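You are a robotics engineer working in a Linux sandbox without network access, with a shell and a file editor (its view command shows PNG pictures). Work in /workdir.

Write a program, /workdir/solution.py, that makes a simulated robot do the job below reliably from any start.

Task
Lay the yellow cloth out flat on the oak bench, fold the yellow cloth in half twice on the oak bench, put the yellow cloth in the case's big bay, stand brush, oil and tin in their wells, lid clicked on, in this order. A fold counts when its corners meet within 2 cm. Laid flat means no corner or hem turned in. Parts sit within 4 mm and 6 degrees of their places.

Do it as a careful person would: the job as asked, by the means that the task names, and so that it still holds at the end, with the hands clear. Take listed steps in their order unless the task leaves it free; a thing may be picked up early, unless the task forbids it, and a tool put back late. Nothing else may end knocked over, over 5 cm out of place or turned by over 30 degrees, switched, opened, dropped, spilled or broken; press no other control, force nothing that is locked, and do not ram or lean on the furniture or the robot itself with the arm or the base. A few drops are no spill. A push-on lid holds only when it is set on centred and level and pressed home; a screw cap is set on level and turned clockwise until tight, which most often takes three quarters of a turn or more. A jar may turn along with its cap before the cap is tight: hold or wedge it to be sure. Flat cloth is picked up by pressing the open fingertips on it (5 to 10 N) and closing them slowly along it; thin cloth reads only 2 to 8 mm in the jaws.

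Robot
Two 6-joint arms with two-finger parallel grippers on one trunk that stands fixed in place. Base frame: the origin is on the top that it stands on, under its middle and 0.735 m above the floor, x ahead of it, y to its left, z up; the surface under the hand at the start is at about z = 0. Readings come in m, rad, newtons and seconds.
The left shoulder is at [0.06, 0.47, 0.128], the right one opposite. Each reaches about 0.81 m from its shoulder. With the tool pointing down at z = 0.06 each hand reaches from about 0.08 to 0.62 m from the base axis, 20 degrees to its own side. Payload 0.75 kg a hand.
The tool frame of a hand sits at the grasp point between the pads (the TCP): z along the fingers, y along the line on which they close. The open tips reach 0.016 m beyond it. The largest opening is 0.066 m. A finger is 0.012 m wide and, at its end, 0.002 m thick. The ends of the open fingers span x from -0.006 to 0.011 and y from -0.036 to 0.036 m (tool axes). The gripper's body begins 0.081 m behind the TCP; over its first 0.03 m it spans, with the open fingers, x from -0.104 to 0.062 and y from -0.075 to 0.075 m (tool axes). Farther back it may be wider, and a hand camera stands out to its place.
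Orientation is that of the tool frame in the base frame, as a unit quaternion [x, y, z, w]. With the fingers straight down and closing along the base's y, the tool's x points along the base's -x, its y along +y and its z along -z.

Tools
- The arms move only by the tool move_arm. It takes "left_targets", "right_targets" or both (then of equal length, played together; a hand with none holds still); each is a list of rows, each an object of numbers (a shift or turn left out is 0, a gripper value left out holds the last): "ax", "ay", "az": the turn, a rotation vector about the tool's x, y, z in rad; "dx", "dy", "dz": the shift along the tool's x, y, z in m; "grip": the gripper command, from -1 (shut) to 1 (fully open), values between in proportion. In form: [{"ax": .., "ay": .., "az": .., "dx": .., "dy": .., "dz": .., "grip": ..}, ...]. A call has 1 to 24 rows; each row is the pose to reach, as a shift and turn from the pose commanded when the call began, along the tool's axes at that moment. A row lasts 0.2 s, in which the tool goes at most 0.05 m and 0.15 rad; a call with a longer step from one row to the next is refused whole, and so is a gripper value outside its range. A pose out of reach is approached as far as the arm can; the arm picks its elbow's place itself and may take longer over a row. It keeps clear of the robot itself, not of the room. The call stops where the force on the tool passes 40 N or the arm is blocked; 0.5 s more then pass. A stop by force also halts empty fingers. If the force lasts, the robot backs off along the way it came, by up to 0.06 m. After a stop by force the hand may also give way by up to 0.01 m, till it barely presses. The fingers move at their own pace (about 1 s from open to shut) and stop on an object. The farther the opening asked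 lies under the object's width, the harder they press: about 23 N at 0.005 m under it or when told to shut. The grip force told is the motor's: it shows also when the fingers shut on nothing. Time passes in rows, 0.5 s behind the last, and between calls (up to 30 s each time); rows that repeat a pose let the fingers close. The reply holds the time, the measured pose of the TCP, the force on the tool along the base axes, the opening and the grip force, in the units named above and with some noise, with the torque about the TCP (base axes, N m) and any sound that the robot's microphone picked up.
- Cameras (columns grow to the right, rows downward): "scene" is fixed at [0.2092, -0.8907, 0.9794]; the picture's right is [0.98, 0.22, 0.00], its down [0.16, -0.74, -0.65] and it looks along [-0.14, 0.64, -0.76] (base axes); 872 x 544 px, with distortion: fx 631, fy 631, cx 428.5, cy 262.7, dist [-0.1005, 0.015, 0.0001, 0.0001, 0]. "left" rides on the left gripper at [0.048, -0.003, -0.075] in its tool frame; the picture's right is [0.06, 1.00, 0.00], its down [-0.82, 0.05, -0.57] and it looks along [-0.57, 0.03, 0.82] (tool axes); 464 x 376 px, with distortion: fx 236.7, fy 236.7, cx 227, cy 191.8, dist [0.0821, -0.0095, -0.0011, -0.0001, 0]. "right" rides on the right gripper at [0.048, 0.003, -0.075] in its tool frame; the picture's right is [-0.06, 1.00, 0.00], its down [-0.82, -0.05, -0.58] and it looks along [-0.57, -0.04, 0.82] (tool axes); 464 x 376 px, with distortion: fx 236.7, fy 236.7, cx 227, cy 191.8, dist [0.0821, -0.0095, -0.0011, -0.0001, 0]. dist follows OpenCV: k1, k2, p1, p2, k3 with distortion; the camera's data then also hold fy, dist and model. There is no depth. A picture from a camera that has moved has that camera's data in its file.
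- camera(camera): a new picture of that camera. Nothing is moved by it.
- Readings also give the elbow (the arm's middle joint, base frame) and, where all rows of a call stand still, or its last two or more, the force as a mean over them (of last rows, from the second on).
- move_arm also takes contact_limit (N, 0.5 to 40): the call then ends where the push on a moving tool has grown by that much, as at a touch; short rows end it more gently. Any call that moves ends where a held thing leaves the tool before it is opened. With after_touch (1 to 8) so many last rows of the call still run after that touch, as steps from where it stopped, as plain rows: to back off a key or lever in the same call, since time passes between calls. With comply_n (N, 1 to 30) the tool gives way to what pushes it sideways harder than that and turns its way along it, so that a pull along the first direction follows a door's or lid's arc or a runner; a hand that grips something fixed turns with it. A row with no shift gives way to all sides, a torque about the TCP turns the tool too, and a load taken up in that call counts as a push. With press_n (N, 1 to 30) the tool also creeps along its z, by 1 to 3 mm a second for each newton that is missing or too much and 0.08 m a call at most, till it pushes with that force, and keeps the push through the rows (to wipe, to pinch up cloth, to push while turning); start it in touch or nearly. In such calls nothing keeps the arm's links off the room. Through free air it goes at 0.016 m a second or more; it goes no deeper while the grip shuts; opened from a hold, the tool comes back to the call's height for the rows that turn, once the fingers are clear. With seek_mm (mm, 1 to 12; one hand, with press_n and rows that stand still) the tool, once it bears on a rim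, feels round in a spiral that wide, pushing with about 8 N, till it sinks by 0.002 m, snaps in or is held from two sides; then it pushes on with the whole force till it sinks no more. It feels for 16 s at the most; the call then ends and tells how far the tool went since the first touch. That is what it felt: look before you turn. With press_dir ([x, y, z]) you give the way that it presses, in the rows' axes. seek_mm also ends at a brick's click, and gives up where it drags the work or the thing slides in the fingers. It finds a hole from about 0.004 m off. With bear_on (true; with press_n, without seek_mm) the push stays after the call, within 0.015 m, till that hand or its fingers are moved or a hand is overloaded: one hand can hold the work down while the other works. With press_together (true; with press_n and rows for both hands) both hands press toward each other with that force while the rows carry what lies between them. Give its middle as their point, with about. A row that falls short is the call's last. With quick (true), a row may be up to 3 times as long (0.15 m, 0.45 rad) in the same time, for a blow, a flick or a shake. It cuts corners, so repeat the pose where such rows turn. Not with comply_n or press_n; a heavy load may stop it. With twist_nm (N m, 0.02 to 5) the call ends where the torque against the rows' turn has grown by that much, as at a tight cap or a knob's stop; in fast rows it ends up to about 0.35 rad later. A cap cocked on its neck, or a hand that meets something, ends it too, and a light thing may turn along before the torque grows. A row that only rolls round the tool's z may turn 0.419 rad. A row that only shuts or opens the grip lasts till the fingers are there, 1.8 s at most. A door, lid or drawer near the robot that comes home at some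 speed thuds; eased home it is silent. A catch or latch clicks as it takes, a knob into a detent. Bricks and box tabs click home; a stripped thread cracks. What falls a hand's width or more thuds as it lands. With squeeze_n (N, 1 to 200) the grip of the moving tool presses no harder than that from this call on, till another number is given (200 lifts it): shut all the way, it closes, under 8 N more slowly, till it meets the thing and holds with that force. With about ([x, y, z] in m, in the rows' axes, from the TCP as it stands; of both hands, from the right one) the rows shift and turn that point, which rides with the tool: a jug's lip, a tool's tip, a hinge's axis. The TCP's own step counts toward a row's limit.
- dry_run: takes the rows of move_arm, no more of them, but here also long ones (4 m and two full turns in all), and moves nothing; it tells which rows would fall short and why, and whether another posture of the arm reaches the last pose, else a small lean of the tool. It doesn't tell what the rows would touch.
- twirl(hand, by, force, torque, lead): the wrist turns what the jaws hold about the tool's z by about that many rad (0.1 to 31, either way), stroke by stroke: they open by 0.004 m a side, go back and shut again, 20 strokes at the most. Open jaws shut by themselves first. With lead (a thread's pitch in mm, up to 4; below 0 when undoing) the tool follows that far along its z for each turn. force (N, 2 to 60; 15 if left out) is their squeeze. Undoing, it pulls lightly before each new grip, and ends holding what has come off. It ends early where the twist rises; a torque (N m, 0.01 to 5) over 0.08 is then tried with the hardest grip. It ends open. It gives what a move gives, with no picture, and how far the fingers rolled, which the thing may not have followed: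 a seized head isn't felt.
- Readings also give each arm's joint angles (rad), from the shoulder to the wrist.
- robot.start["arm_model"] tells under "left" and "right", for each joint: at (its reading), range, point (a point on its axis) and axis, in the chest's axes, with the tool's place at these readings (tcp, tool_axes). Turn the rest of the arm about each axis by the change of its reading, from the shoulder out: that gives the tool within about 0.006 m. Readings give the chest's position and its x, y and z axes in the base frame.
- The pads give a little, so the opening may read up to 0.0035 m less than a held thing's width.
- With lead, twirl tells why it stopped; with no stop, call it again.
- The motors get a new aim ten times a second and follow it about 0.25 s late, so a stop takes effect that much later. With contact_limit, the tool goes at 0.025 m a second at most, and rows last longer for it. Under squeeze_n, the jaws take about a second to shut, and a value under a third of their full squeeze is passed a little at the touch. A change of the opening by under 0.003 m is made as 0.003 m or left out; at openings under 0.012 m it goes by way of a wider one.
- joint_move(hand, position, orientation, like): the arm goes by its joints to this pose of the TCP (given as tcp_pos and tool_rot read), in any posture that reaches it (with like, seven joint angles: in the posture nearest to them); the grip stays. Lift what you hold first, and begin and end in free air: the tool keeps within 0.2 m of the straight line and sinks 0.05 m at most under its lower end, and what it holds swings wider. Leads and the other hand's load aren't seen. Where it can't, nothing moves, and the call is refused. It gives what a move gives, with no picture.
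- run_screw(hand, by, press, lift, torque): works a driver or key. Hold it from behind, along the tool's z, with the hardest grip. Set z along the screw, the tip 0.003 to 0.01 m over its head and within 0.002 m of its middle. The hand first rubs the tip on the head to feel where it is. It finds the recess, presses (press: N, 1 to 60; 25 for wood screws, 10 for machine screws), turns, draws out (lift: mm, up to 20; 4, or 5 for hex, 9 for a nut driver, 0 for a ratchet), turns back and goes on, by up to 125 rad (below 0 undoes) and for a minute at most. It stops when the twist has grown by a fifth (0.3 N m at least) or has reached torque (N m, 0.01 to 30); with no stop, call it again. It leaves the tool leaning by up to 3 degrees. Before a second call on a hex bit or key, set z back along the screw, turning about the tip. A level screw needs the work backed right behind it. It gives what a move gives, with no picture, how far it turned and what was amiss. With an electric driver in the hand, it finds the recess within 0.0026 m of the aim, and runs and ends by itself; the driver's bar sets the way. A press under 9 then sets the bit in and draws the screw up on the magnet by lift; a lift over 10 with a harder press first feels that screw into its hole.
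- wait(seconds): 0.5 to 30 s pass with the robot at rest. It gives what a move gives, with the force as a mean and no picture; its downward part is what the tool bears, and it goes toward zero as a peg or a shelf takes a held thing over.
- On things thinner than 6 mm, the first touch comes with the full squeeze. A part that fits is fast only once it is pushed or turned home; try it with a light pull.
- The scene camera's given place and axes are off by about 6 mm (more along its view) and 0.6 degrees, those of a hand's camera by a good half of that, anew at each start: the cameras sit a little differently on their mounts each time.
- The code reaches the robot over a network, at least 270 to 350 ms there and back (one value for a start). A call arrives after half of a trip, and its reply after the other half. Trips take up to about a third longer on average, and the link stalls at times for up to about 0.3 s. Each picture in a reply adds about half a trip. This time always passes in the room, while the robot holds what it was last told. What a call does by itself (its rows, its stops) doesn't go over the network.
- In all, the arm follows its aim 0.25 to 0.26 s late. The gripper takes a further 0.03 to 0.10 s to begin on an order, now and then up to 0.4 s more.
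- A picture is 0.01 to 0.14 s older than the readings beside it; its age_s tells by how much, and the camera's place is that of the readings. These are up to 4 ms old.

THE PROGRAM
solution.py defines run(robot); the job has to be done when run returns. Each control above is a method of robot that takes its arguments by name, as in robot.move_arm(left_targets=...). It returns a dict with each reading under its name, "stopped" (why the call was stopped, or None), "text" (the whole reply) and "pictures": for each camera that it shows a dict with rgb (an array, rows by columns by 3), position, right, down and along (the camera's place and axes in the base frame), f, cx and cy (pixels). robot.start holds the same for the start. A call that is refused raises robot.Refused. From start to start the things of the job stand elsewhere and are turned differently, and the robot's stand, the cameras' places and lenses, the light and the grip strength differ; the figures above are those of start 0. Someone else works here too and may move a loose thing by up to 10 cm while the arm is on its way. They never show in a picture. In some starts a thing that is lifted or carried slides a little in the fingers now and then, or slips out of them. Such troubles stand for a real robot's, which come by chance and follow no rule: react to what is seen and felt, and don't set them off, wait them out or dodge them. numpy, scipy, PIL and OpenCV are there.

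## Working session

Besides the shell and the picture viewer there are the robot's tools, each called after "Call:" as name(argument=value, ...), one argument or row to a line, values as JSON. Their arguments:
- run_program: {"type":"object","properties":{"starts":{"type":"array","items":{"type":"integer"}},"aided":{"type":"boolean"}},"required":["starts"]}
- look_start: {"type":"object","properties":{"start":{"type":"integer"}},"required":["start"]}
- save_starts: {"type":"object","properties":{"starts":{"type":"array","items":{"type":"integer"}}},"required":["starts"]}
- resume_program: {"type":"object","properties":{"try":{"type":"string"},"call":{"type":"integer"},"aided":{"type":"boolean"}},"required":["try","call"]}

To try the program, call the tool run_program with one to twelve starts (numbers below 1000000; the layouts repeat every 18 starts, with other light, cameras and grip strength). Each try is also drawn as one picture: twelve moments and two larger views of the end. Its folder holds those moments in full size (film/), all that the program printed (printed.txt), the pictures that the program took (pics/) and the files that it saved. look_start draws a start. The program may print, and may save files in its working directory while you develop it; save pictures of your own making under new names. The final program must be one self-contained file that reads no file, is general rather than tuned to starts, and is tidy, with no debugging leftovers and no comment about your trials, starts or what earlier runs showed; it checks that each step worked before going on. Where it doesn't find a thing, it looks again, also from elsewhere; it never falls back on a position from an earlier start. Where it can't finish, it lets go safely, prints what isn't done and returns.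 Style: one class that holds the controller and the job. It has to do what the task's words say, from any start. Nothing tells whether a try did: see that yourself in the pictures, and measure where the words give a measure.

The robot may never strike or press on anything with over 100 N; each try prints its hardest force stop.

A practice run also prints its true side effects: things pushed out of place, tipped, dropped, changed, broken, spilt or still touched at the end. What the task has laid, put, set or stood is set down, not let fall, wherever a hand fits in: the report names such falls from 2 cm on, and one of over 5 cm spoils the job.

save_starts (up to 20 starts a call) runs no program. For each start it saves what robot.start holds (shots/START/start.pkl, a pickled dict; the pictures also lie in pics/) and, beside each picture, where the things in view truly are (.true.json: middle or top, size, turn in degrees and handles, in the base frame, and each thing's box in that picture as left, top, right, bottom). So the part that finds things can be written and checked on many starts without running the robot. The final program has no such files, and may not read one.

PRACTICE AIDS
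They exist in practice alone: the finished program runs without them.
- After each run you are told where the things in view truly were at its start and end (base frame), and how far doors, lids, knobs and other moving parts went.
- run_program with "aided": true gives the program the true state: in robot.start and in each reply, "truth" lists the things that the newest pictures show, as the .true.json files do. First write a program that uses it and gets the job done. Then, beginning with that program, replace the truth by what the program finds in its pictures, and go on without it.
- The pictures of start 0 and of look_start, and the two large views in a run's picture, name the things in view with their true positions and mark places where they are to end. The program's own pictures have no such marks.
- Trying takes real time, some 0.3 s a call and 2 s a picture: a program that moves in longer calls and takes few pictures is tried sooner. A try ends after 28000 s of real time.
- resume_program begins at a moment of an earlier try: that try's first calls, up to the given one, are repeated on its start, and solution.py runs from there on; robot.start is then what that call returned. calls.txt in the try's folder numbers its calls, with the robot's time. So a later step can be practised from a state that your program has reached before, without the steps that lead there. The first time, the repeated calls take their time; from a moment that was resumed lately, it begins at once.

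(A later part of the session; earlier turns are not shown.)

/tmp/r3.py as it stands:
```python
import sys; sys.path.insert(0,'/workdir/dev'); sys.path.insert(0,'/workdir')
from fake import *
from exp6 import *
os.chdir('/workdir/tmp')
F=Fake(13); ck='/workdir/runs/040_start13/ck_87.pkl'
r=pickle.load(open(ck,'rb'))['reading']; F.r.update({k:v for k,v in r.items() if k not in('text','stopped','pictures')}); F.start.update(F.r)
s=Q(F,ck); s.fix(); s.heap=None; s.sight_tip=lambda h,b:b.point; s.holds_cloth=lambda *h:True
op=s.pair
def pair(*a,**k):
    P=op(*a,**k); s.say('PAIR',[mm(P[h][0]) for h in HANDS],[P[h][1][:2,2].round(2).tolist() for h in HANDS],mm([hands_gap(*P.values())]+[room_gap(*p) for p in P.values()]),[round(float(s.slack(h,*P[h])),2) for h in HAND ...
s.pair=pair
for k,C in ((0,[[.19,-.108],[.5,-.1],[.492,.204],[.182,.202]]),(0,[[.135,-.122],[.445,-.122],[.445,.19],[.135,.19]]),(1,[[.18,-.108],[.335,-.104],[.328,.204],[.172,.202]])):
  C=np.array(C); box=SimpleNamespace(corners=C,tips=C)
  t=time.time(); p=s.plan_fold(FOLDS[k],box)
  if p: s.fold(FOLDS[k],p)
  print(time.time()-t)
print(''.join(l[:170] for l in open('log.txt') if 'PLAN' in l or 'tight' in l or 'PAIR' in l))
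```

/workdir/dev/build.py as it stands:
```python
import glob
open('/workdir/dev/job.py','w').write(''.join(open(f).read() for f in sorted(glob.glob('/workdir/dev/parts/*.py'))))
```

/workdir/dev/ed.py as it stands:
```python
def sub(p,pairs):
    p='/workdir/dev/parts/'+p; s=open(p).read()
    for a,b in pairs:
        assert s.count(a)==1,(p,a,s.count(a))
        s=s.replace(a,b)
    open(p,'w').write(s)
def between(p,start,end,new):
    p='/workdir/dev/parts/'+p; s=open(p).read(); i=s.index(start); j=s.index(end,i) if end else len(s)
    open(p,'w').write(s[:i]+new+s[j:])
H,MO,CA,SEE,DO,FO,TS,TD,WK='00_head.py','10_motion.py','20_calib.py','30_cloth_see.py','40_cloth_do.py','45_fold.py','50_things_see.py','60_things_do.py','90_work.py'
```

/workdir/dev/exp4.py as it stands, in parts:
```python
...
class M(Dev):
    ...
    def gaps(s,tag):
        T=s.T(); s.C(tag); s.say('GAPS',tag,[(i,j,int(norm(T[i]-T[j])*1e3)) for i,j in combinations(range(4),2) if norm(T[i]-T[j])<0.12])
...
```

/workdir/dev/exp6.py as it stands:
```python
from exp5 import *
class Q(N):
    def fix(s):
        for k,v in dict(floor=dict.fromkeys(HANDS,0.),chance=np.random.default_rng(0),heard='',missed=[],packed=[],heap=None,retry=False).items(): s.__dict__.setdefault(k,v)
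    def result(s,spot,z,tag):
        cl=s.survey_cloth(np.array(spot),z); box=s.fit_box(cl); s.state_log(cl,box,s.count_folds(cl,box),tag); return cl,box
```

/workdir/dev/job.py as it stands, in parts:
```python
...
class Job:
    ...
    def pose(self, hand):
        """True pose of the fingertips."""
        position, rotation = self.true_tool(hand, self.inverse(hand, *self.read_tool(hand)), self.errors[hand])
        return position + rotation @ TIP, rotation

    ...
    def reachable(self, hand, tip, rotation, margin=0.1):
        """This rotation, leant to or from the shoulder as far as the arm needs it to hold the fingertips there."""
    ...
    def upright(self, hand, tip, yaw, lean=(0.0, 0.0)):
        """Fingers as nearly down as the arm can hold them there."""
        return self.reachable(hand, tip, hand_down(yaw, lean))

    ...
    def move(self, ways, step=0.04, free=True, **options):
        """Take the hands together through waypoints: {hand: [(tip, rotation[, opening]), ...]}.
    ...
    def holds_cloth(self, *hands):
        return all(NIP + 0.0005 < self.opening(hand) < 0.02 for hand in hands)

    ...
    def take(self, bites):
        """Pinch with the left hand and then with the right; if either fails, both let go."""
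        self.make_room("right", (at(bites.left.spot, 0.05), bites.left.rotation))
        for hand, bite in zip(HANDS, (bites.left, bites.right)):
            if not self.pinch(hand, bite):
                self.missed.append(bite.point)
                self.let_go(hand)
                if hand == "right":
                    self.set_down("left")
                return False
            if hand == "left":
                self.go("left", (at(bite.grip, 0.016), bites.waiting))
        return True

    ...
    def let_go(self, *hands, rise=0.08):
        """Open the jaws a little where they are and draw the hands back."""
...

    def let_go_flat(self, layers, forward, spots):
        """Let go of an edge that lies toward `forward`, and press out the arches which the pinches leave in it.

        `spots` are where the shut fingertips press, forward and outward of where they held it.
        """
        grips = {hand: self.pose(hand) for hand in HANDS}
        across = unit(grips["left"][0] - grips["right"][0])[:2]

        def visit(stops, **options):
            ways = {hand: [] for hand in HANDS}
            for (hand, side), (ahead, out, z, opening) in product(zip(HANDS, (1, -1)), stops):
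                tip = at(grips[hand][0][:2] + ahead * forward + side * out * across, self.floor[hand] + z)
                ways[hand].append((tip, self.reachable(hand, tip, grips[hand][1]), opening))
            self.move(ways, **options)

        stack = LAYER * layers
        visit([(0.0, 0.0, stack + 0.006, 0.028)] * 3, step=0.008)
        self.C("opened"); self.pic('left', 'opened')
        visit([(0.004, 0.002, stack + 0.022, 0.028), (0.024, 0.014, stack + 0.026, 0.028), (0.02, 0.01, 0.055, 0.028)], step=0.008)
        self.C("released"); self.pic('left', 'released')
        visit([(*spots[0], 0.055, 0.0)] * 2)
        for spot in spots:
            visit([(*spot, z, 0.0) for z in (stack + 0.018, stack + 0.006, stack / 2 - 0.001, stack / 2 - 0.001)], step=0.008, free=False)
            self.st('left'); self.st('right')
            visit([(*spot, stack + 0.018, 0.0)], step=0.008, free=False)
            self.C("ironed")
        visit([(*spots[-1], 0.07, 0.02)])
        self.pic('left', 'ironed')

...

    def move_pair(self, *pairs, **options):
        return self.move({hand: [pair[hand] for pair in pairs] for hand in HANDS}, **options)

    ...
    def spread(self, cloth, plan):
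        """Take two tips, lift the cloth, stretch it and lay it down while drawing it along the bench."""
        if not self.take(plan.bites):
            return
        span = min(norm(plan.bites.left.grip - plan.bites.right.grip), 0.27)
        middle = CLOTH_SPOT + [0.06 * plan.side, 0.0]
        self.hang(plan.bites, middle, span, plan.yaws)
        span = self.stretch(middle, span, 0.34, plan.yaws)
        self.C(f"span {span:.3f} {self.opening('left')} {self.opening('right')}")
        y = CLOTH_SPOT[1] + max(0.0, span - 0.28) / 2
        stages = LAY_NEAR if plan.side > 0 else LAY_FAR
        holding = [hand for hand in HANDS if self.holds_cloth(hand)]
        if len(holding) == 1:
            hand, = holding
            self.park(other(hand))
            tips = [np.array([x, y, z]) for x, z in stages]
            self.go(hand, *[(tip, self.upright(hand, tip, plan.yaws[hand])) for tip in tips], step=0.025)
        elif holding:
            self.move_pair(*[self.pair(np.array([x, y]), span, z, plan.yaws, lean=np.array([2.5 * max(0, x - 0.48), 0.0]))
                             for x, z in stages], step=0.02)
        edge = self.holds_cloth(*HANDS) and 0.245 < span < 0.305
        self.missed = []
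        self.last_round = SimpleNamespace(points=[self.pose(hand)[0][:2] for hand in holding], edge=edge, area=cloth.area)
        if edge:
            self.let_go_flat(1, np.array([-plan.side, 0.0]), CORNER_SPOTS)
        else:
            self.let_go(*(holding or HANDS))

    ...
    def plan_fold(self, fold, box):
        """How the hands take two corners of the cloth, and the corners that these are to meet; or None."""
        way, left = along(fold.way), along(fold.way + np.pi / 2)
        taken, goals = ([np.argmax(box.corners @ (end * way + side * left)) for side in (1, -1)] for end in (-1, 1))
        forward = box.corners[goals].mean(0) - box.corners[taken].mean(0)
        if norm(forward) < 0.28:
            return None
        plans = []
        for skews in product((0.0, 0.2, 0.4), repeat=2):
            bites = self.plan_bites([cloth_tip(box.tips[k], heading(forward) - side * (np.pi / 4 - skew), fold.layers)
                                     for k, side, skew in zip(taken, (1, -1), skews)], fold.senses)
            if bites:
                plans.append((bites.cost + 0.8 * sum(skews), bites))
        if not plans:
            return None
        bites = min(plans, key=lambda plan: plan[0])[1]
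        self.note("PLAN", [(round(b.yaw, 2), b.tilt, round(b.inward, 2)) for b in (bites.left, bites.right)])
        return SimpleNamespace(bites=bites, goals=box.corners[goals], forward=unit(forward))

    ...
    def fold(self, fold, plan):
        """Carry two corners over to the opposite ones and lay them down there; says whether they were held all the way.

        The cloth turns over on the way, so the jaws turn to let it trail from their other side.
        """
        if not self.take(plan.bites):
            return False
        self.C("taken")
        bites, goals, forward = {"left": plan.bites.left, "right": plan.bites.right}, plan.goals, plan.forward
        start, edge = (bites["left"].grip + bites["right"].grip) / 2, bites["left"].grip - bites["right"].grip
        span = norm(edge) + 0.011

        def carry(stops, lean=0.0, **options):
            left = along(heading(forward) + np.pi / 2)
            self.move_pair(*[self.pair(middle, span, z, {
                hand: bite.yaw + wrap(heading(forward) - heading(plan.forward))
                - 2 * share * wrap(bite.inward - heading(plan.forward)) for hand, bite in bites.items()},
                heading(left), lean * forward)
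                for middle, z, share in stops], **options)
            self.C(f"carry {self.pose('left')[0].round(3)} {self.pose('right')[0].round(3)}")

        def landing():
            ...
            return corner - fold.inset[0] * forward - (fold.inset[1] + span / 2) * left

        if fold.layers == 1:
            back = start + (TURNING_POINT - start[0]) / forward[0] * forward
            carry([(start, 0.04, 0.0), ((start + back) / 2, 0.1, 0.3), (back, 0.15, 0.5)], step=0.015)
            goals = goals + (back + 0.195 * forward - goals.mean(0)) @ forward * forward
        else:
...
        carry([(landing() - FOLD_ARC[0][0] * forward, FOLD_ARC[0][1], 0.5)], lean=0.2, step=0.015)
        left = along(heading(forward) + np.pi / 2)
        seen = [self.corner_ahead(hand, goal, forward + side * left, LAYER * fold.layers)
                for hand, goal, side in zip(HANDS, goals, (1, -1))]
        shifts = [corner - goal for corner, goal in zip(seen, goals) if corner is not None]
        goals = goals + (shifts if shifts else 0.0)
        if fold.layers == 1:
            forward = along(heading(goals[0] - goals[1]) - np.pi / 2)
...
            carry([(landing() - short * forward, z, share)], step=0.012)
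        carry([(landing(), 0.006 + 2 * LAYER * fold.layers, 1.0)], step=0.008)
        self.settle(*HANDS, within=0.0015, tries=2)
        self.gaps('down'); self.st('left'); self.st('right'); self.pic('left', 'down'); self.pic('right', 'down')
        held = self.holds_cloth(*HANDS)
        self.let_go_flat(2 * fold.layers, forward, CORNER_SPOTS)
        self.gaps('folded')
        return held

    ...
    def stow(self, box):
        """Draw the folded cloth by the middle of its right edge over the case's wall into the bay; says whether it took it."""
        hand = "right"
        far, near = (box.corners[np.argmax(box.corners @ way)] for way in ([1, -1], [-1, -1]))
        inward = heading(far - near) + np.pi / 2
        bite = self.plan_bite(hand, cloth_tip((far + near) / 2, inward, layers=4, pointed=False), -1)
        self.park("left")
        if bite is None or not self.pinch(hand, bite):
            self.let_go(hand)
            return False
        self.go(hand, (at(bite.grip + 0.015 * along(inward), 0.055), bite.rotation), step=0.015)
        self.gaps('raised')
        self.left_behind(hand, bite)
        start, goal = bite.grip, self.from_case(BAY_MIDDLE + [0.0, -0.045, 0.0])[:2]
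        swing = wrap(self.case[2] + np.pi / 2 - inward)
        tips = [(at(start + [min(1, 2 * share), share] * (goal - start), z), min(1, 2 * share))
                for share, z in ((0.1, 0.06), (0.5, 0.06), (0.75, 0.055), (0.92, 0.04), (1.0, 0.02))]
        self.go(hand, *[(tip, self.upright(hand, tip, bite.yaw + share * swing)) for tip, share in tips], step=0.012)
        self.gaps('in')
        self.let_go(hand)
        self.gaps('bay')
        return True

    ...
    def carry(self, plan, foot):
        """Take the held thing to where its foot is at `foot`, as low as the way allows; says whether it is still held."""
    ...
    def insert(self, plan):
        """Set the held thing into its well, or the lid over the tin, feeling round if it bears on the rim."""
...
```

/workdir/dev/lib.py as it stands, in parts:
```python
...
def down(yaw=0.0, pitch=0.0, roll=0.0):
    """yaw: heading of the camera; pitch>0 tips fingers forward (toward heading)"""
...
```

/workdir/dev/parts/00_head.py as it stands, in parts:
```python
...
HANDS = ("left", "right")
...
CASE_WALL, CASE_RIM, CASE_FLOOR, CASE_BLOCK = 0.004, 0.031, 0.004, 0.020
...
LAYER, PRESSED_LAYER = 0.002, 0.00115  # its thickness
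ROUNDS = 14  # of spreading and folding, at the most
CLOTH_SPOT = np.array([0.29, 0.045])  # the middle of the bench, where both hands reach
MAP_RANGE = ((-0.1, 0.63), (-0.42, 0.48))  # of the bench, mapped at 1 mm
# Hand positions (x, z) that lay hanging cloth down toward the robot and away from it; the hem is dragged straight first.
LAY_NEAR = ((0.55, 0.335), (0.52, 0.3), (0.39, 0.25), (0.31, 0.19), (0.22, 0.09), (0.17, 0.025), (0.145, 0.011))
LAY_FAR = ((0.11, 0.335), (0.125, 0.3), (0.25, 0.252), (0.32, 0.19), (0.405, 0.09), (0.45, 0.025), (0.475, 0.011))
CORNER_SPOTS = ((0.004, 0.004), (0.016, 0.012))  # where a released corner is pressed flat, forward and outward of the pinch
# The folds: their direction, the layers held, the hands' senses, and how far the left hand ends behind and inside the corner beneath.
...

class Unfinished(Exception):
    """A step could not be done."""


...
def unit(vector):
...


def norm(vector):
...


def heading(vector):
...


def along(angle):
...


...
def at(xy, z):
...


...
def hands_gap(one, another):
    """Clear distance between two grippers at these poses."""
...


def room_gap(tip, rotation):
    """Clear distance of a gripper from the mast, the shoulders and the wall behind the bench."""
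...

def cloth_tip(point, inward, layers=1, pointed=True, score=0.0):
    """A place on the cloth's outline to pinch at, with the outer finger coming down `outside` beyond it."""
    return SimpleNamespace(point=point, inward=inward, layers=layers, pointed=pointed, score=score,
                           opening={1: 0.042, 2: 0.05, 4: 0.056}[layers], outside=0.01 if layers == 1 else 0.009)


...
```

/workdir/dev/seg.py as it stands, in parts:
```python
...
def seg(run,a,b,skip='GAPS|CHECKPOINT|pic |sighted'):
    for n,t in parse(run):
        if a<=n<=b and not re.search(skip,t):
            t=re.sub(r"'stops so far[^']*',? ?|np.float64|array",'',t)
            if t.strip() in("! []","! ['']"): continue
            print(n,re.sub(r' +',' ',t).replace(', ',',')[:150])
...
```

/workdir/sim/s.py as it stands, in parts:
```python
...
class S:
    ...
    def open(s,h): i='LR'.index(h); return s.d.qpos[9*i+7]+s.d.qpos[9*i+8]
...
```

View /workdir/tmp/a.png

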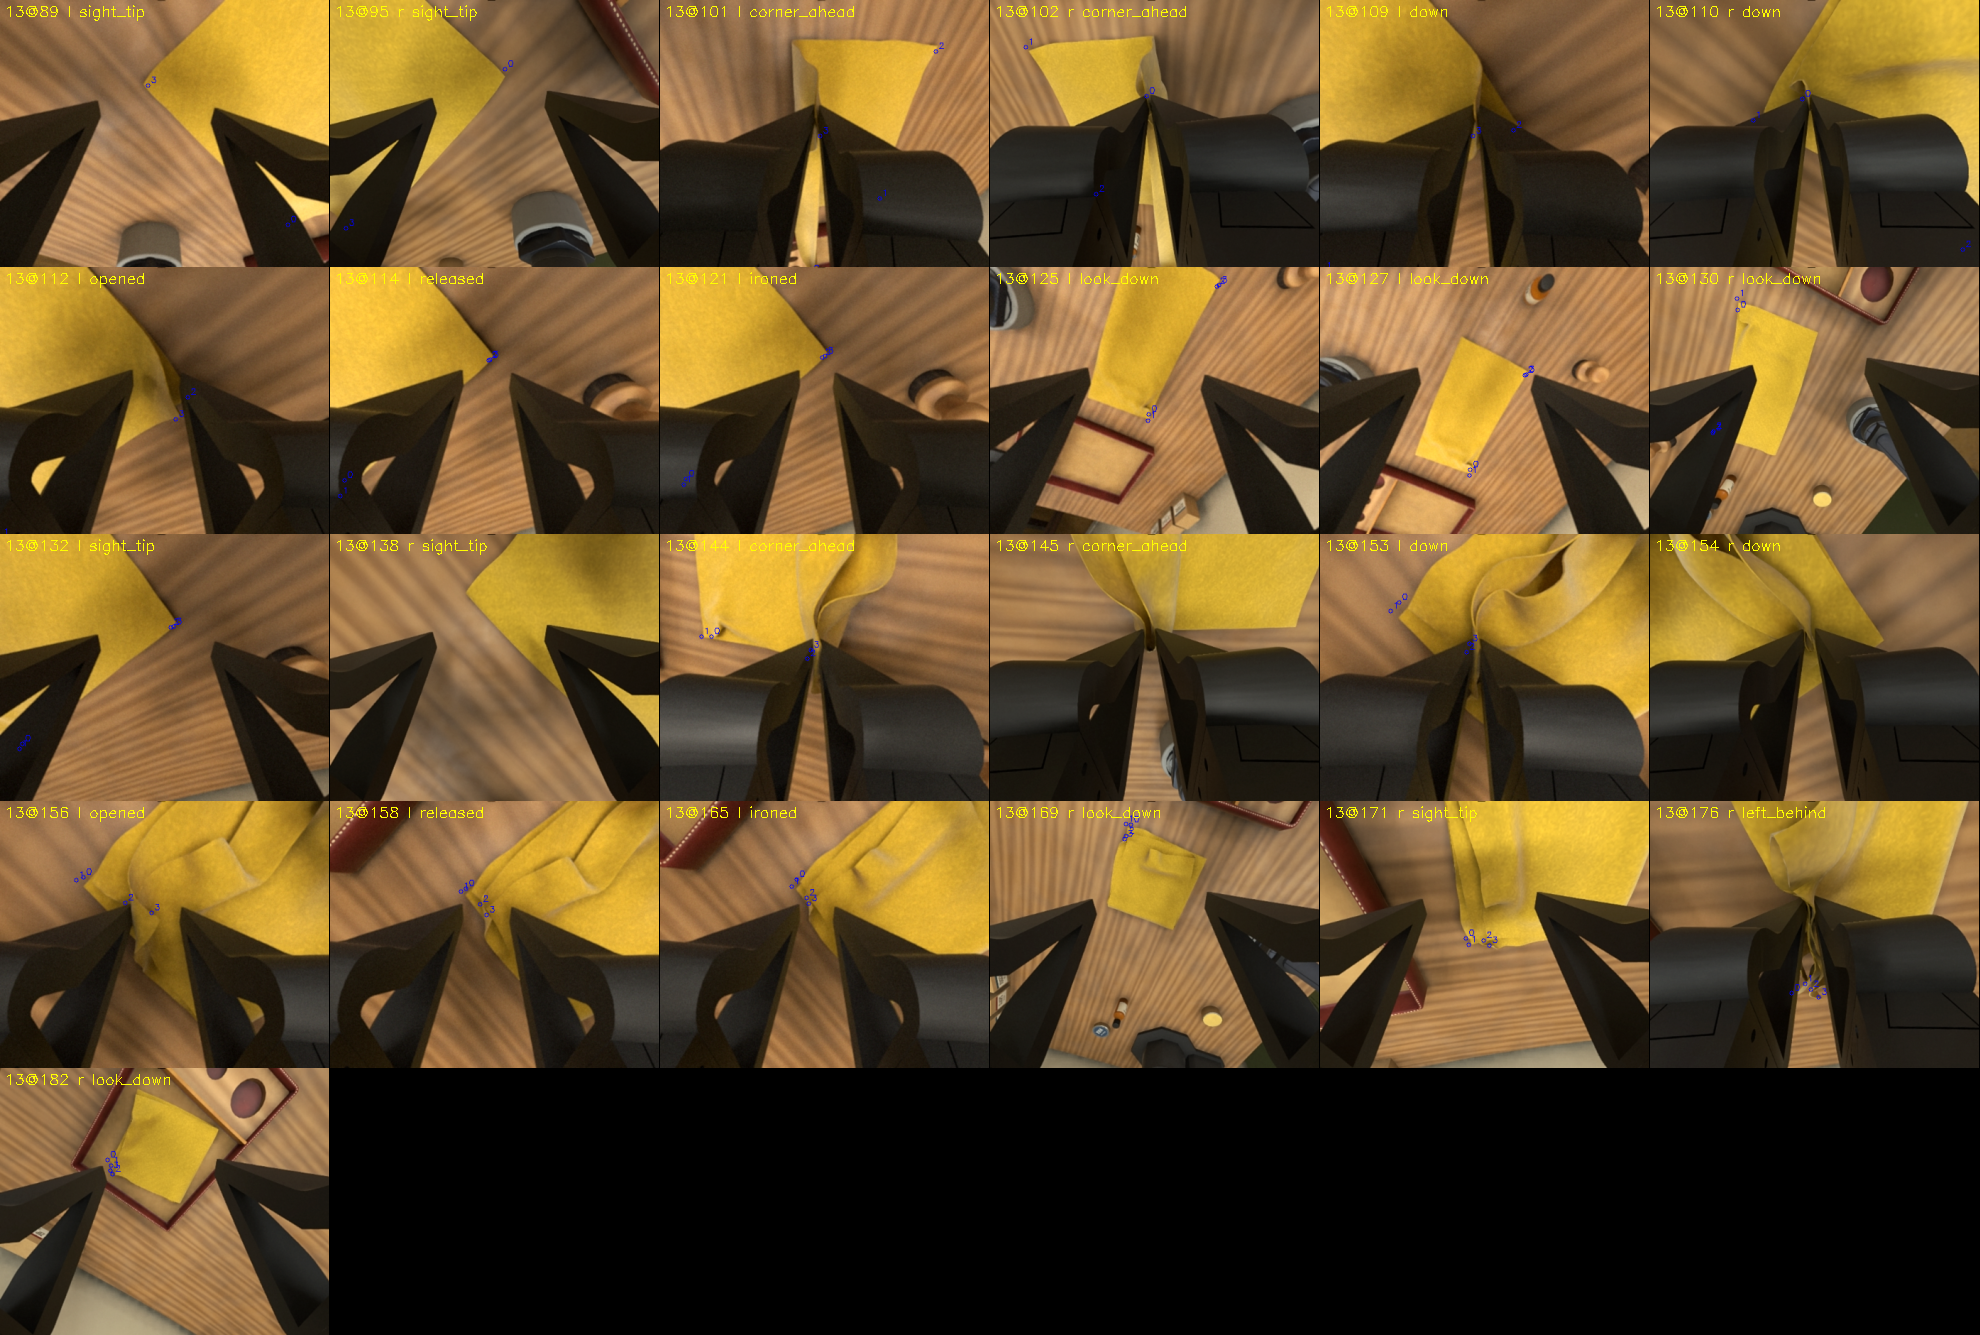

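```bash
cd /workdir/dev
cat > /tmp/e.py <<'E'
import sys; sys.path.insert(0,'/workdir/dev')
from ed import *
between(H,'CORNER_SPOTS','class Unfinished','''CORNER_SPOTS = (-0.008, 0.006, 0.02)  # where a released corner is pressed flat, outward of the pinch
# The folds: their direction, the layers held, the hands' senses, and how far the left hand ends behind and inside the corner beneath.
FOLDS = (SimpleNamespace(way=0.0, layers=1, senses=(-1, 1), opening=0.042, inset=(0.029, 0.016), apart=0.3),
         SimpleNamespace(way=-np.pi / 2, layers=2, senses=(1, -1), opening=0.042, inset=(0.028, 0.018), apart=0.55))
# How far the carried corners are from their goal, and how high, as they come down.
FOLD_ARC = ((0.139, 0.12), (0.094, 0.11), (0.062, 0.09), (0.034, 0.062), (0.006, 0.036))
TURNING_POINT = 0.128  # x to which the flat cloth is drawn before its first fold
NIP = 0.0


''')
sub(H,[('''def cloth_tip(point, inward, layers=1, pointed=True, score=0.0):''','''def cloth_tip(point, inward, layers=1, pointed=True, score=0.0, opening=0.042):'''),
('''                           opening={1: 0.042, 2: 0.05, 4: 0.056}[layers], outside=0.01 if layers == 1 else 0.009)''','''                           opening=opening, outside=0.01)''')])
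sub(FO,[('''(np.pi / 4 - skew), fold.layers)''','''(np.pi / 4 - skew), fold.layers,
                                               opening=fold.opening)'''),
('span = norm(edge) + 0.011','span = norm(edge) + 0.013'),
('''        def carry(stops, lean=0.0, **options):''','''        def carry(stops, lean=0.0, apart=0.0, **options):'''),
('''heading(left), lean * forward)''','''heading(left), lean * forward, apart)'''),
('''FOLD_ARC[0][1], 0.5)], lean=0.2, step=0.015)''','''FOLD_ARC[0][1], 0.5)], lean=0.2, apart=fold.apart, step=0.015)'''),
('''        for (short, z), share in zip(FOLD_ARC[1:], (0.65, 0.85, 1.0, 1.0)):
            carry([(landing() - short * forward, z, share)], step=0.012)
        carry([(landing(), 0.006 + 2 * LAYER * fold.layers, 1.0)], step=0.008)
''','''        for (short, z), share, lean, apart in zip(FOLD_ARC, (0.6, 0.9, 1.0, 1.0, 1.0), (-0.45, -0.35, -0.15, 0.0, 0.0), (1.0, 0.7, 0.3, 0.0, 0.0)):
            carry([(landing() - short * forward, z, share)], lean, apart * fold.apart, step=0.012)
        carry([(landing(), 0.009 + 2 * LAYER * fold.layers, 1.0)], step=0.008)
'''),
('''        self.let_go_flat(2 * fold.layers, forward, CORNER_SPOTS)
''','''        self.let_go_flat({hand: unit(forward + side * left) for hand, side in zip(HANDS, (1, -1))}, 2 * fold.layers)
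'''),
('layers=4, pointed=False)','layers=4, pointed=False, opening=0.056)'),
('''        self.let_go(hand)
        self.gaps('bay')
''','''        self.let_go_flat({hand: along(inward + swing + np.pi)}, 4, (0.0, 0.02), CASE_FLOOR)
        self.gaps('bay')
'''),
('''((0.1, 0.06), (0.5, 0.06), (0.75, 0.055), (0.92, 0.04), (1.0, 0.02))''','''((0.1, 0.06), (0.5, 0.06), (0.75, 0.055), (0.92, 0.04), (1.0, 0.024))'''),
('''BAY_MIDDLE + [0.0, -0.045, 0.0]''','''BAY_MIDDLE + [0.0, -0.036, 0.0]'''),
])
between(DO,'''    def let_go_flat''','''    def move_pair''','''    def let_go_flat(self, outward, layers, spots=CORNER_SPOTS, floor=0.0):
        """Let go of flaps that are to fall {hand: outward}, and press out the arches which the pinches leave behind them.

        The inner fingers stay where they are as the jaws open. `spots` are how far outward the shut fingertips then press.
        """
        grips = {hand: self.pose(hand) for hand in outward}

        def visit(stops, **options):
            ways = {hand: [] for hand in grips}
            for hand, (out, z, opening) in product(grips, stops):
                tip = at(grips[hand][0][:2] + out * outward[hand], floor + self.floor[hand] + z)
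                ways[hand].append((tip, self.reachable(hand, tip, grips[hand][1]), opening))
            self.move(ways, **options)

        stack = LAYER * layers
        visit([(out, stack + 0.009, opening) for out, opening in ((0.002, 0.012), (0.008, 0.018), (0.013, 0.024), (0.014, 0.024))], step=0.01)
        self.C("opened")
        visit([(0.02, stack + 0.02, 0.024), (0.036, stack + 0.024, 0.024), (0.03, 0.055, 0.024)], step=0.008)
        self.C("released")
        visit([(spots[0], 0.055, 0.0)] * 2)
        for spot in spots:
            visit([(spot, z, 0.0) for z in (stack + 0.018, stack + 0.006, stack / 2 - 0.002, stack / 2 - 0.002, stack + 0.018)],
                  step=0.008, free=False)
            self.C("ironed")
        visit([(spots[-1], 0.07, 0.02)])
        [self.pic(hand, 'ironed') for hand in grips if layers > 1]

    def pair(self, middle, span, z, yaws, angle=np.pi / 2, lean=(0.0, 0.0), least=0.0):
        """Poses of both hands, `span` apart with the left one toward `angle`, leaning apart as far as needed or by `least`."""
        best = (-np.inf, None)
        for apart, both in product(np.arange(least, 0.75, 0.07), (0.0, 0.1, 0.2, 0.3)):
            poses = {}
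            for hand, side in zip(HANDS, (1, -1)):
                tip = at(middle + side * span / 2 * along(angle), z)
                poses[hand] = (tip, self.upright(hand, tip, yaws[hand], lean - (both + side * apart) * along(angle)))
            gap = min(hands_gap(*poses.values()) - 0.025, *(room_gap(*pose) - 0.015 for pose in poses.values()))
            best = max(best, (gap - 0.01 * apart, poses), key=lambda entry: entry[0])
            if gap > 0:
                return poses
        return best[1]

''')
sub(DO,[('self.let_go_flat(1, np.array([-plan.side, 0.0]), CORNER_SPOTS)','self.let_go_flat({hand: unit([-plan.side, side]) for hand, side in zip(HANDS, (1, -1))}, 1)'),
('NIP + 0.0005 < self','NIP + 0.0004 < self')])
sub(H,[('CLOTH_SPOT = np.array([0.29, 0.045])','CLOTH_SPOT = np.array([0.29, 0.04])'),('(0.22, 0.09), (0.17, 0.025), (0.145, 0.011))','(0.225, 0.09), (0.18, 0.03), (0.165, 0.012))')])
E
python3 /tmp/e.py; python3 build.py; python3 /tmp/r3.py | sed 's/np.float64//g'; cat t11.py | head -40
```

```text
0.47724032402038574
0.44283366203308105
0.5058867931365967
[87 t=189 rt=0] PLAN [(-2.34, 0.0, -0.77), (2.37, 0.0, 0.8)]
[96 t=214 rt=0] PAIR [[206, 186, 40], [211, -92, 40]] [[0.0, 0.0], [0.0, 0.0]] [90, 109, 69] [0.55, 0.89]
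[96 t=214 rt=0] PAIR [[166, 186, 100], [171, -92, 100]] [[0.0, 0.0], [0.0, 0.0]] [48, 92, 59] [0.43, 0.95]
[96 t=214 rt=0] PAIR [[126, 185, 150], [130, -93, 150]] [[0.0, 0.0], [0.0, 0.0]] [40, 78, 44] [0.35, 0.8]
[97 t=217 rt=0] PAIR [[153, 185, 120], [157, -92, 120]] [[0.2, -0.29], [0.19, 0.3]] [121, 105, 54] [0.18, 0.68]
[100 t=219 rt=0] PAIR [[151, 184, 120], [159, -94, 120]] [[-0.42, -0.3], [-0.44, 0.27]] [119, 154, 112] [0.39, 0.96]
[101 t=221 rt=0] PAIR [[196, 185, 110], [204, -93, 110]] [[-0.33, -0.21], [-0.35, 0.2]] [123, 186, 142] [0.45, 0.91]
[102 t=223 rt=0] PAIR [[228, 186, 90], [236, -92, 90]] [[-0.15, -0.09], [-0.15, 0.09]] [112, 184, 147] [0.5, 0.94]
[103 t=224 rt=0] PAIR [[256, 186, 62], [264, -91, 62]] [[0.0, 0.0], [0.0, 0.0]] [90, 188, 155] [0.56, 0.86]
[104 t=226 rt=0] PAIR [[284, 187, 36], [292, -91, 36]] [[0.0, 0.0], [0.0, 0.0]] [90, 212, 182] [0.62, 0.78]
[105 t=228 rt=0] PAIR [[290, 187, 13], [298, -90, 13]] [[0.0, 0.0], [0.0, 0.0]] [90, 217, 188] [0.65, 0.74]
[119 t=247 rt=0] PLAN [(-2.36, 0.0, -0.79), (2.36, 0.0, 0.79)]
[128 t=271 rt=1] PAIR [[158, 174, 40], [158, -106, 40]] [[0.0, 0.0], [0.0, 0.0]] [92, 66, 24] [0.55, 0.84]
[128 t=271 rt=1] PAIR [[143, 174, 100], [143, -106, 100]] [[0.0, 0.0], [0.0, 0.0]] [50, 65, 35] [0.45, 0.97]
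[128 t=271 rt=1] PAIR [[128, 174, 150], [128, -106, 150]] [[0.0, 0.0], [0.0, 0.0]] [42, 72, 46] [0.39, 0.82]
[129 t=274 rt=1] PAIR [[155, 174, 120], [155, -106, 120]] [[0.2, -0.29], [0.2, 0.29]] [123, 98, 58] [0.22, 0.68]
[132 t=275 rt=1] PAIR [[155, 174, 120], [155, -106, 120]] [[-0.43, -0.29], [-0.43, 0.29]] [121, 163, 115] [0.42, 0.98]
[133 t=277 rt=1] PAIR [[200, 174, 110], [200, -106, 110]] [[-0.34, -0.2], [-0.34, 0.2]] [125, 182, 144] [0.48, 0.94]
[134 t=279 rt=1] PAIR [[232, 174, 90], [232, -106, 90]] [[-0.15, -0.09], [-0.15, 0.09]] [114, 180, 148] [0.53, 0.98]
[135 t=281 rt=1] PAIR [[260, 174, 62], [260, -106, 62]] [[0.0, 0.0], [0.0, 0.0]] [92, 184, 156] [0.59, 0.91]
[136 t=282 rt=1] PAIR [[288, 174, 36], [288, -106, 36]] [[0.0, 0.0], [0.0, 0.0]] [92, 208, 183] [0.65, 0.83]
[137 t=284 rt=1] PAIR [[294, 174, 13], [294, -106, 13]] [[0.0, 0.0], [0.0, 0.0]] [92, 213, 188] [0.68, 0.78]
[151 t=303 rt=1] PLAN [(-0.76, 0.0, -2.33), (3.95, -0.6, -0.76)]
[161 t=328 rt=1] PAIR [[313, 162, 35], [189, 159, 35]] [[-0.27, -0.01], [-0.06, 0.33]] [29, 170, 66] [0.73, 0.22]
[161 t=328 rt=1] PAIR [[314, 122, 75], [190, 119, 75]] [[-0.17, -0.0], [0.01, 0.19]] [26, 165, 42] [0.76, 0.23]
[162 t=331 rt=1] PAIR [[313, 63, 120], [189, 60, 120]] [[-0.74, -0.19], [0.27, -0.1]] [102, 93, 17] [0.28, 0.14]
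[165 t=333 rt=1] PAIR [[313, 63, 120], [189, 60, 120]] [[-0.54, 0.06], [0.23, 0.44]] [88, 124, -3] [0.16, 0.61]
[166 t=335 rt=1] PAIR [[314, 18, 110], [190, 15, 110]] [[-0.36, -0.03], [0.17, 0.35]] [69, 151, 16] [0.2, 0.68]
[167 t=337 rt=1] PAIR [[315, -14, 90], [191, -17, 90]] [[-0.1, 0.01], [0.16, 0.15]] [25, 190, 28] [0.17, 0.87]
[168 t=338 rt=1] PAIR [[316, -42, 62], [192, -45, 62]] [[-0.16, -0.09], [0.21, 0.01]] [37, 182, 22] [0.12, 0.85]
[169 t=340 rt=1] PAIR [[316, -70, 36], [192, -73, 36]] [[-0.12, -0.18], [0.21, 0.01]] [35, 186, 23] [0.16, 0.82]
[170 t=341 rt=1] PAIR [[316, -76, 17], [193, -79, 17]] [[-0.13, -0.18], [0.21, 0.01]] [35, 185, 24] [0.13, 0.76]

import sys; sys.path.insert(0,'/workdir/dev'); sys.path.insert(0,'/workdir')
from fake import *
import solution
os.chdir('/workdir/tmp')
E=solution.Exp
E.calibrate_on=lambda s,h,L:[s.aim(h,*x) for x in L]
E.cal=E.calibrate
E.ck=lambda s,t='':0
E.find=lambda s,*n:s.feet.update({k:np.array([.3+.05*i,.45,0]) for i,k in enumerate(n)})
E.pack=lambda s,n:0
E.follow_case=lambda s,*a:True
E.sight_tip=lambda s,h,b:b.point
seq=iter([None,None,0,1,2,2,2,None,None,None,None]+[None]*20)
boxes=iter([None,None,[[.47,.18],[.17,.18],[.17,-.12],[.47,-.12]],[[.33,.22],[.175,.22],[.175,-.08],[.33,-.08]],[[.33,.07],[.175,.07],[.175,-.08],[.33,-.08]]]+[None]*20)
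def fb(s,cl):
    c=next(boxes)
    if c is None: return None
    c=np.array(c); return SimpleNamespace(corners=c,tips=c,sides=np.ones(4),bulge=0.,blunt=np.zeros(4),points=np.zeros(4))
E.fit_box=fb
E.count_folds=lambda s,c,b:next(seq)
first=[1]
E.choose_spread=lambda s,c:(first.pop() and None) if first else Job.choose_spread(s,c)
E.left_behind=lambda s,h,b:False
E.corner_ahead=lambda s,v,sd,l,z:np.array([l+.08,(.25 if sd>0 else -.055) if z<.003 else (.04 if sd>0 else -.11)])
J.ROUNDS=6
solution.run(Fake(int(sys.argv[1]) if len(sys.argv)>1 else 7))
```

```bash
cd /workdir/dev; wc -l parts/*; cat parts/45_fold.py
```

```text
   289 parts/00_head.py
   334 parts/10_motion.py
   281 parts/20_calib.py
   108 parts/30_cloth_see.py
   309 parts/40_cloth_do.py
   163 parts/45_fold.py
   146 parts/50_things_see.py
   274 parts/60_things_do.py
    33 parts/90_work.py
  1937 total
    # ------------------------------------------------------------------ folding

    def plan_fold(self, fold, box):
        """How the hands take two corners of the cloth, and the corners that these are to meet; or None."""
        way, left = along(fold.way), along(fold.way + np.pi / 2)
        taken, goals = ([np.argmax(box.corners @ (end * way + side * left)) for side in (1, -1)] for end in (-1, 1))
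        forward = box.corners[goals].mean(0) - box.corners[taken].mean(0)
        if norm(forward) < 0.28:
            return None
        plans = []
        for skews in product((0.0, 0.2, 0.4), repeat=2):
            bites = self.plan_bites([cloth_tip(box.tips[k], heading(forward) - side * (np.pi / 4 - skew), fold.layers,
                                               opening=fold.opening)
                                     for k, side, skew in zip(taken, (1, -1), skews)], fold.senses)
            if bites:
                plans.append((bites.cost + 0.8 * sum(skews), bites))
        if not plans:
            return None
        bites = min(plans, key=lambda plan: plan[0])[1]
        self.note("PLAN", [(round(b.yaw, 2), b.tilt, round(b.inward, 2)) for b in (bites.left, bites.right)])
        return SimpleNamespace(bites=bites, goals=box.corners[goals], forward=unit(forward))

    def corner_ahead(self, hand, guess, outward, z):
        """The corner of the cloth that this hand sees on the bench near `guess`, pointing `outward`; or None."""
        view = self.look(hand)
        cloth = self.map_cloth([view], z)
        near = cloth and norm(cloth.outline - guess) < 0.06
        if cloth is None or not near.any():
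            return None
        k = np.where(near, cloth.outline @ outward, -np.inf).argmax()
        ring = project(view, edge_ring(at(cloth.outline[k], z), 0.006, 12)[0])
        seen = in_picture(view, ring).all() and sample(view.robot, ring).max() < 0.5
        self.note("corner", hand, cloth.outline[k], (cloth.outline[k] - guess).round(3), seen, tip_angles(cloth.outline, 14)[k].round(2))
        return cloth.outline[k] if seen and tip_angles(cloth.outline, 14)[k] < 2.5 else None

    def fold(self, fold, plan):
        """Carry two corners over to the opposite ones and lay them down there; says whether they were held all the way.

        The cloth turns over on the way, so the jaws turn to let it trail from their other side.
        """
        if not self.take(plan.bites):
            return False
        self.C("taken")
        bites, goals, forward = {"left": plan.bites.left, "right": plan.bites.right}, plan.goals, plan.forward
        start, edge = (bites["left"].grip + bites["right"].grip) / 2, bites["left"].grip - bites["right"].grip
        span = norm(edge) + 0.013

        def carry(stops, lean=0.0, apart=0.0, **options):
            left = along(heading(forward) + np.pi / 2)
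            self.move_pair(*[self.pair(middle, span, z, {
                hand: bite.yaw + wrap(heading(forward) - heading(plan.forward))
                - 2 * share * wrap(bite.inward - heading(plan.forward)) for hand, bite in bites.items()},
                heading(left), lean * forward, apart)
                for middle, z, share in stops], **options)
            self.C(f"carry {self.pose('left')[0].round(3)} {self.pose('right')[0].round(3)}")

        def landing():
            left = along(heading(forward) + np.pi / 2)
            corner = goals[0] if fold.layers > 1 else goals.mean(0) + (span / 2 + fold.inset[1]) * left
            return corner - fold.inset[0] * forward - (fold.inset[1] + span / 2) * left

        if fold.layers == 1:
            back = start + (TURNING_POINT - start[0]) / forward[0] * forward
            carry([(start, 0.04, 0.0), ((start + back) / 2, 0.1, 0.3), (back, 0.15, 0.5)], step=0.015)
            goals = goals + (back + 0.195 * forward - goals.mean(0)) @ forward * forward
        else:
            carry([(start + 0.02 * forward, 0.035, 0.0), (start + 0.06 * forward, 0.075, 0.2)], step=0.015)
        carry([(landing() - FOLD_ARC[0][0] * forward, FOLD_ARC[0][1], 0.5)], lean=0.2, apart=fold.apart, step=0.015)
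        left = along(heading(forward) + np.pi / 2)
        seen = [self.corner_ahead(hand, goal, forward + side * left, LAYER * fold.layers)
                for hand, goal, side in zip(HANDS, goals, (1, -1))]
        shifts = [corner - goal for corner, goal in zip(seen, goals) if corner is not None]
        goals = goals + (shifts if shifts else 0.0)
        if fold.layers == 1:
            forward = along(heading(goals[0] - goals[1]) - np.pi / 2)
        for (short, z), share, lean, apart in zip(FOLD_ARC, (0.6, 0.9, 1.0, 1.0, 1.0), (-0.45, -0.35, -0.15, 0.0, 0.0), (1.0, 0.7, 0.3, 0.0, 0.0)):
            carry([(landing() - short * forward, z, share)], lean, apart * fold.apart, step=0.012)
        carry([(landing(), 0.009 + 2 * LAYER * fold.layers, 1.0)], step=0.008)
        self.settle(*HANDS, within=0.0015, tries=2)
        self.gaps('down'); self.st('left'); self.st('right'); self.pic('left', 'down'); self.pic('right', 'down')
        held = self.holds_cloth(*HANDS)
        self.let_go_flat({hand: unit(forward + side * left) for hand, side in zip(HANDS, (1, -1))}, 2 * fold.layers)
        self.gaps('folded')
        return held

    def count_folds(self, cloth, box):
        """How often the cloth lies folded, going by its outline; None unless it is flat or neatly folded."""
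        if box is None:
            return None
        short, long = sorted((box.sides[::2], box.sides[1::2]), key=sum)
        if short.min() > 0.29 and cloth.area > 0.089 and box.bulge < 0.012:
            return 0 if (box.blunt < np.where(box.points < 2.05, 0.028, 0.016)).all() else None
        if long.min() > 0.29 and 0.135 < short.min() and short.max() < 0.175 and box.bulge < 0.014:
            return 1
        if box.sides.min() > 0.13 and box.sides.max() < 0.185 and box.bulge < 0.02:
            return 2
        return None

    def pack_cloth(self):
        """Lay the cloth flat, fold it twice and put it in the bay, starting over where a step has gone wrong."""
        made, spot = None, None
        for _ in range(ROUNDS):
            cloth = self.survey_cloth(spot, 0.003 + LAYER * (made or 0))
            box = self.fit_box(cloth)
            seen = self.count_folds(cloth, box)
            self.state_log(cloth, box, seen, made)
            made = seen if seen in (0, made) else None
            if made == 2:
                self.find_case()
                if self.stow(box):
                    if self.lies_in_bay():
                        return
                    made, spot = None, None
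                continue
            plan = None if made is None else self.plan_fold(FOLDS[made], box)
            if plan:
                fold = FOLDS[made]
                made += self.fold(fold, plan)
                self.last_round = SimpleNamespace(points=[], edge=False, area=0.0)
                spot = (self.pose("left")[0] + self.pose("right")[0])[:2] / 2 - 0.07 * plan.forward
                continue
            plan = self.choose_spread(cloth)
            self.maps[-1]["tips"] = plan and plan.tips
            if plan is None or self.ground(np.c_[cloth.outline, 0 * cloth.outline[:, 0]]).mean() > 0.3 * CASE_BLOCK:
                self.fetch(cloth)
            else:
                self.spread(cloth, plan)
            made, spot = None, CLOTH_SPOT
        raise Unfinished("the cloth could not be laid flat, folded and put in the bay")

    def stow(self, box):
        """Draw the folded cloth by the middle of its right edge over the case's wall into the bay; says whether it took it."""
        hand = "right"
        far, near = (box.corners[np.argmax(box.corners @ way)] for way in ([1, -1], [-1, -1]))
        inward = heading(far - near) + np.pi / 2
        bite = self.plan_bite(hand, cloth_tip((far + near) / 2, inward, layers=4, pointed=False, opening=0.056), -1)
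        self.park("left")
        if bite is None or not self.pinch(hand, bite):
            self.let_go(hand)
            return False
        self.go(hand, (at(bite.grip + 0.015 * along(inward), 0.055), bite.rotation), step=0.015)
        self.gaps('raised')
        self.left_behind(hand, bite)
        start, goal = bite.grip, self.from_case(BAY_MIDDLE + [0.0, -0.036, 0.0])[:2]
        swing = wrap(self.case[2] + np.pi / 2 - inward)
        tips = [(at(start + [min(1, 2 * share), share] * (goal - start), z), min(1, 2 * share))
                for share, z in ((0.1, 0.06), (0.5, 0.06), (0.75, 0.055), (0.92, 0.04), (1.0, 0.024))]
        self.go(hand, *[(tip, self.upright(hand, tip, bite.yaw + share * swing)) for tip, share in tips], step=0.012)
        self.gaps('in')
        self.let_go_flat({hand: along(inward + swing + np.pi)}, 4, (0.0, 0.02), CASE_FLOOR)
        self.gaps('bay')
        return True

    def lies_in_bay(self):
        """Look whether the cloth lies folded between the bay's walls."""
        cloth = self.map_cloth([self.find_case()], 0.012)
        if cloth is None:
            return False
        local = (cloth.outline - self.case[:2]) @ about_z(self.case[2])[:2, :2]
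        box = self.fit_box(cloth)
        self.state_log(cloth, box, self.count_folds(cloth, box), 'bay')
        self.note("bay margin", (BAY_HALF - np.abs(local - BAY_MIDDLE[:2]).max(0)))
        return (np.abs(local - BAY_MIDDLE[:2]) < BAY_HALF).all() and self.count_folds(cloth, box) == 2
```

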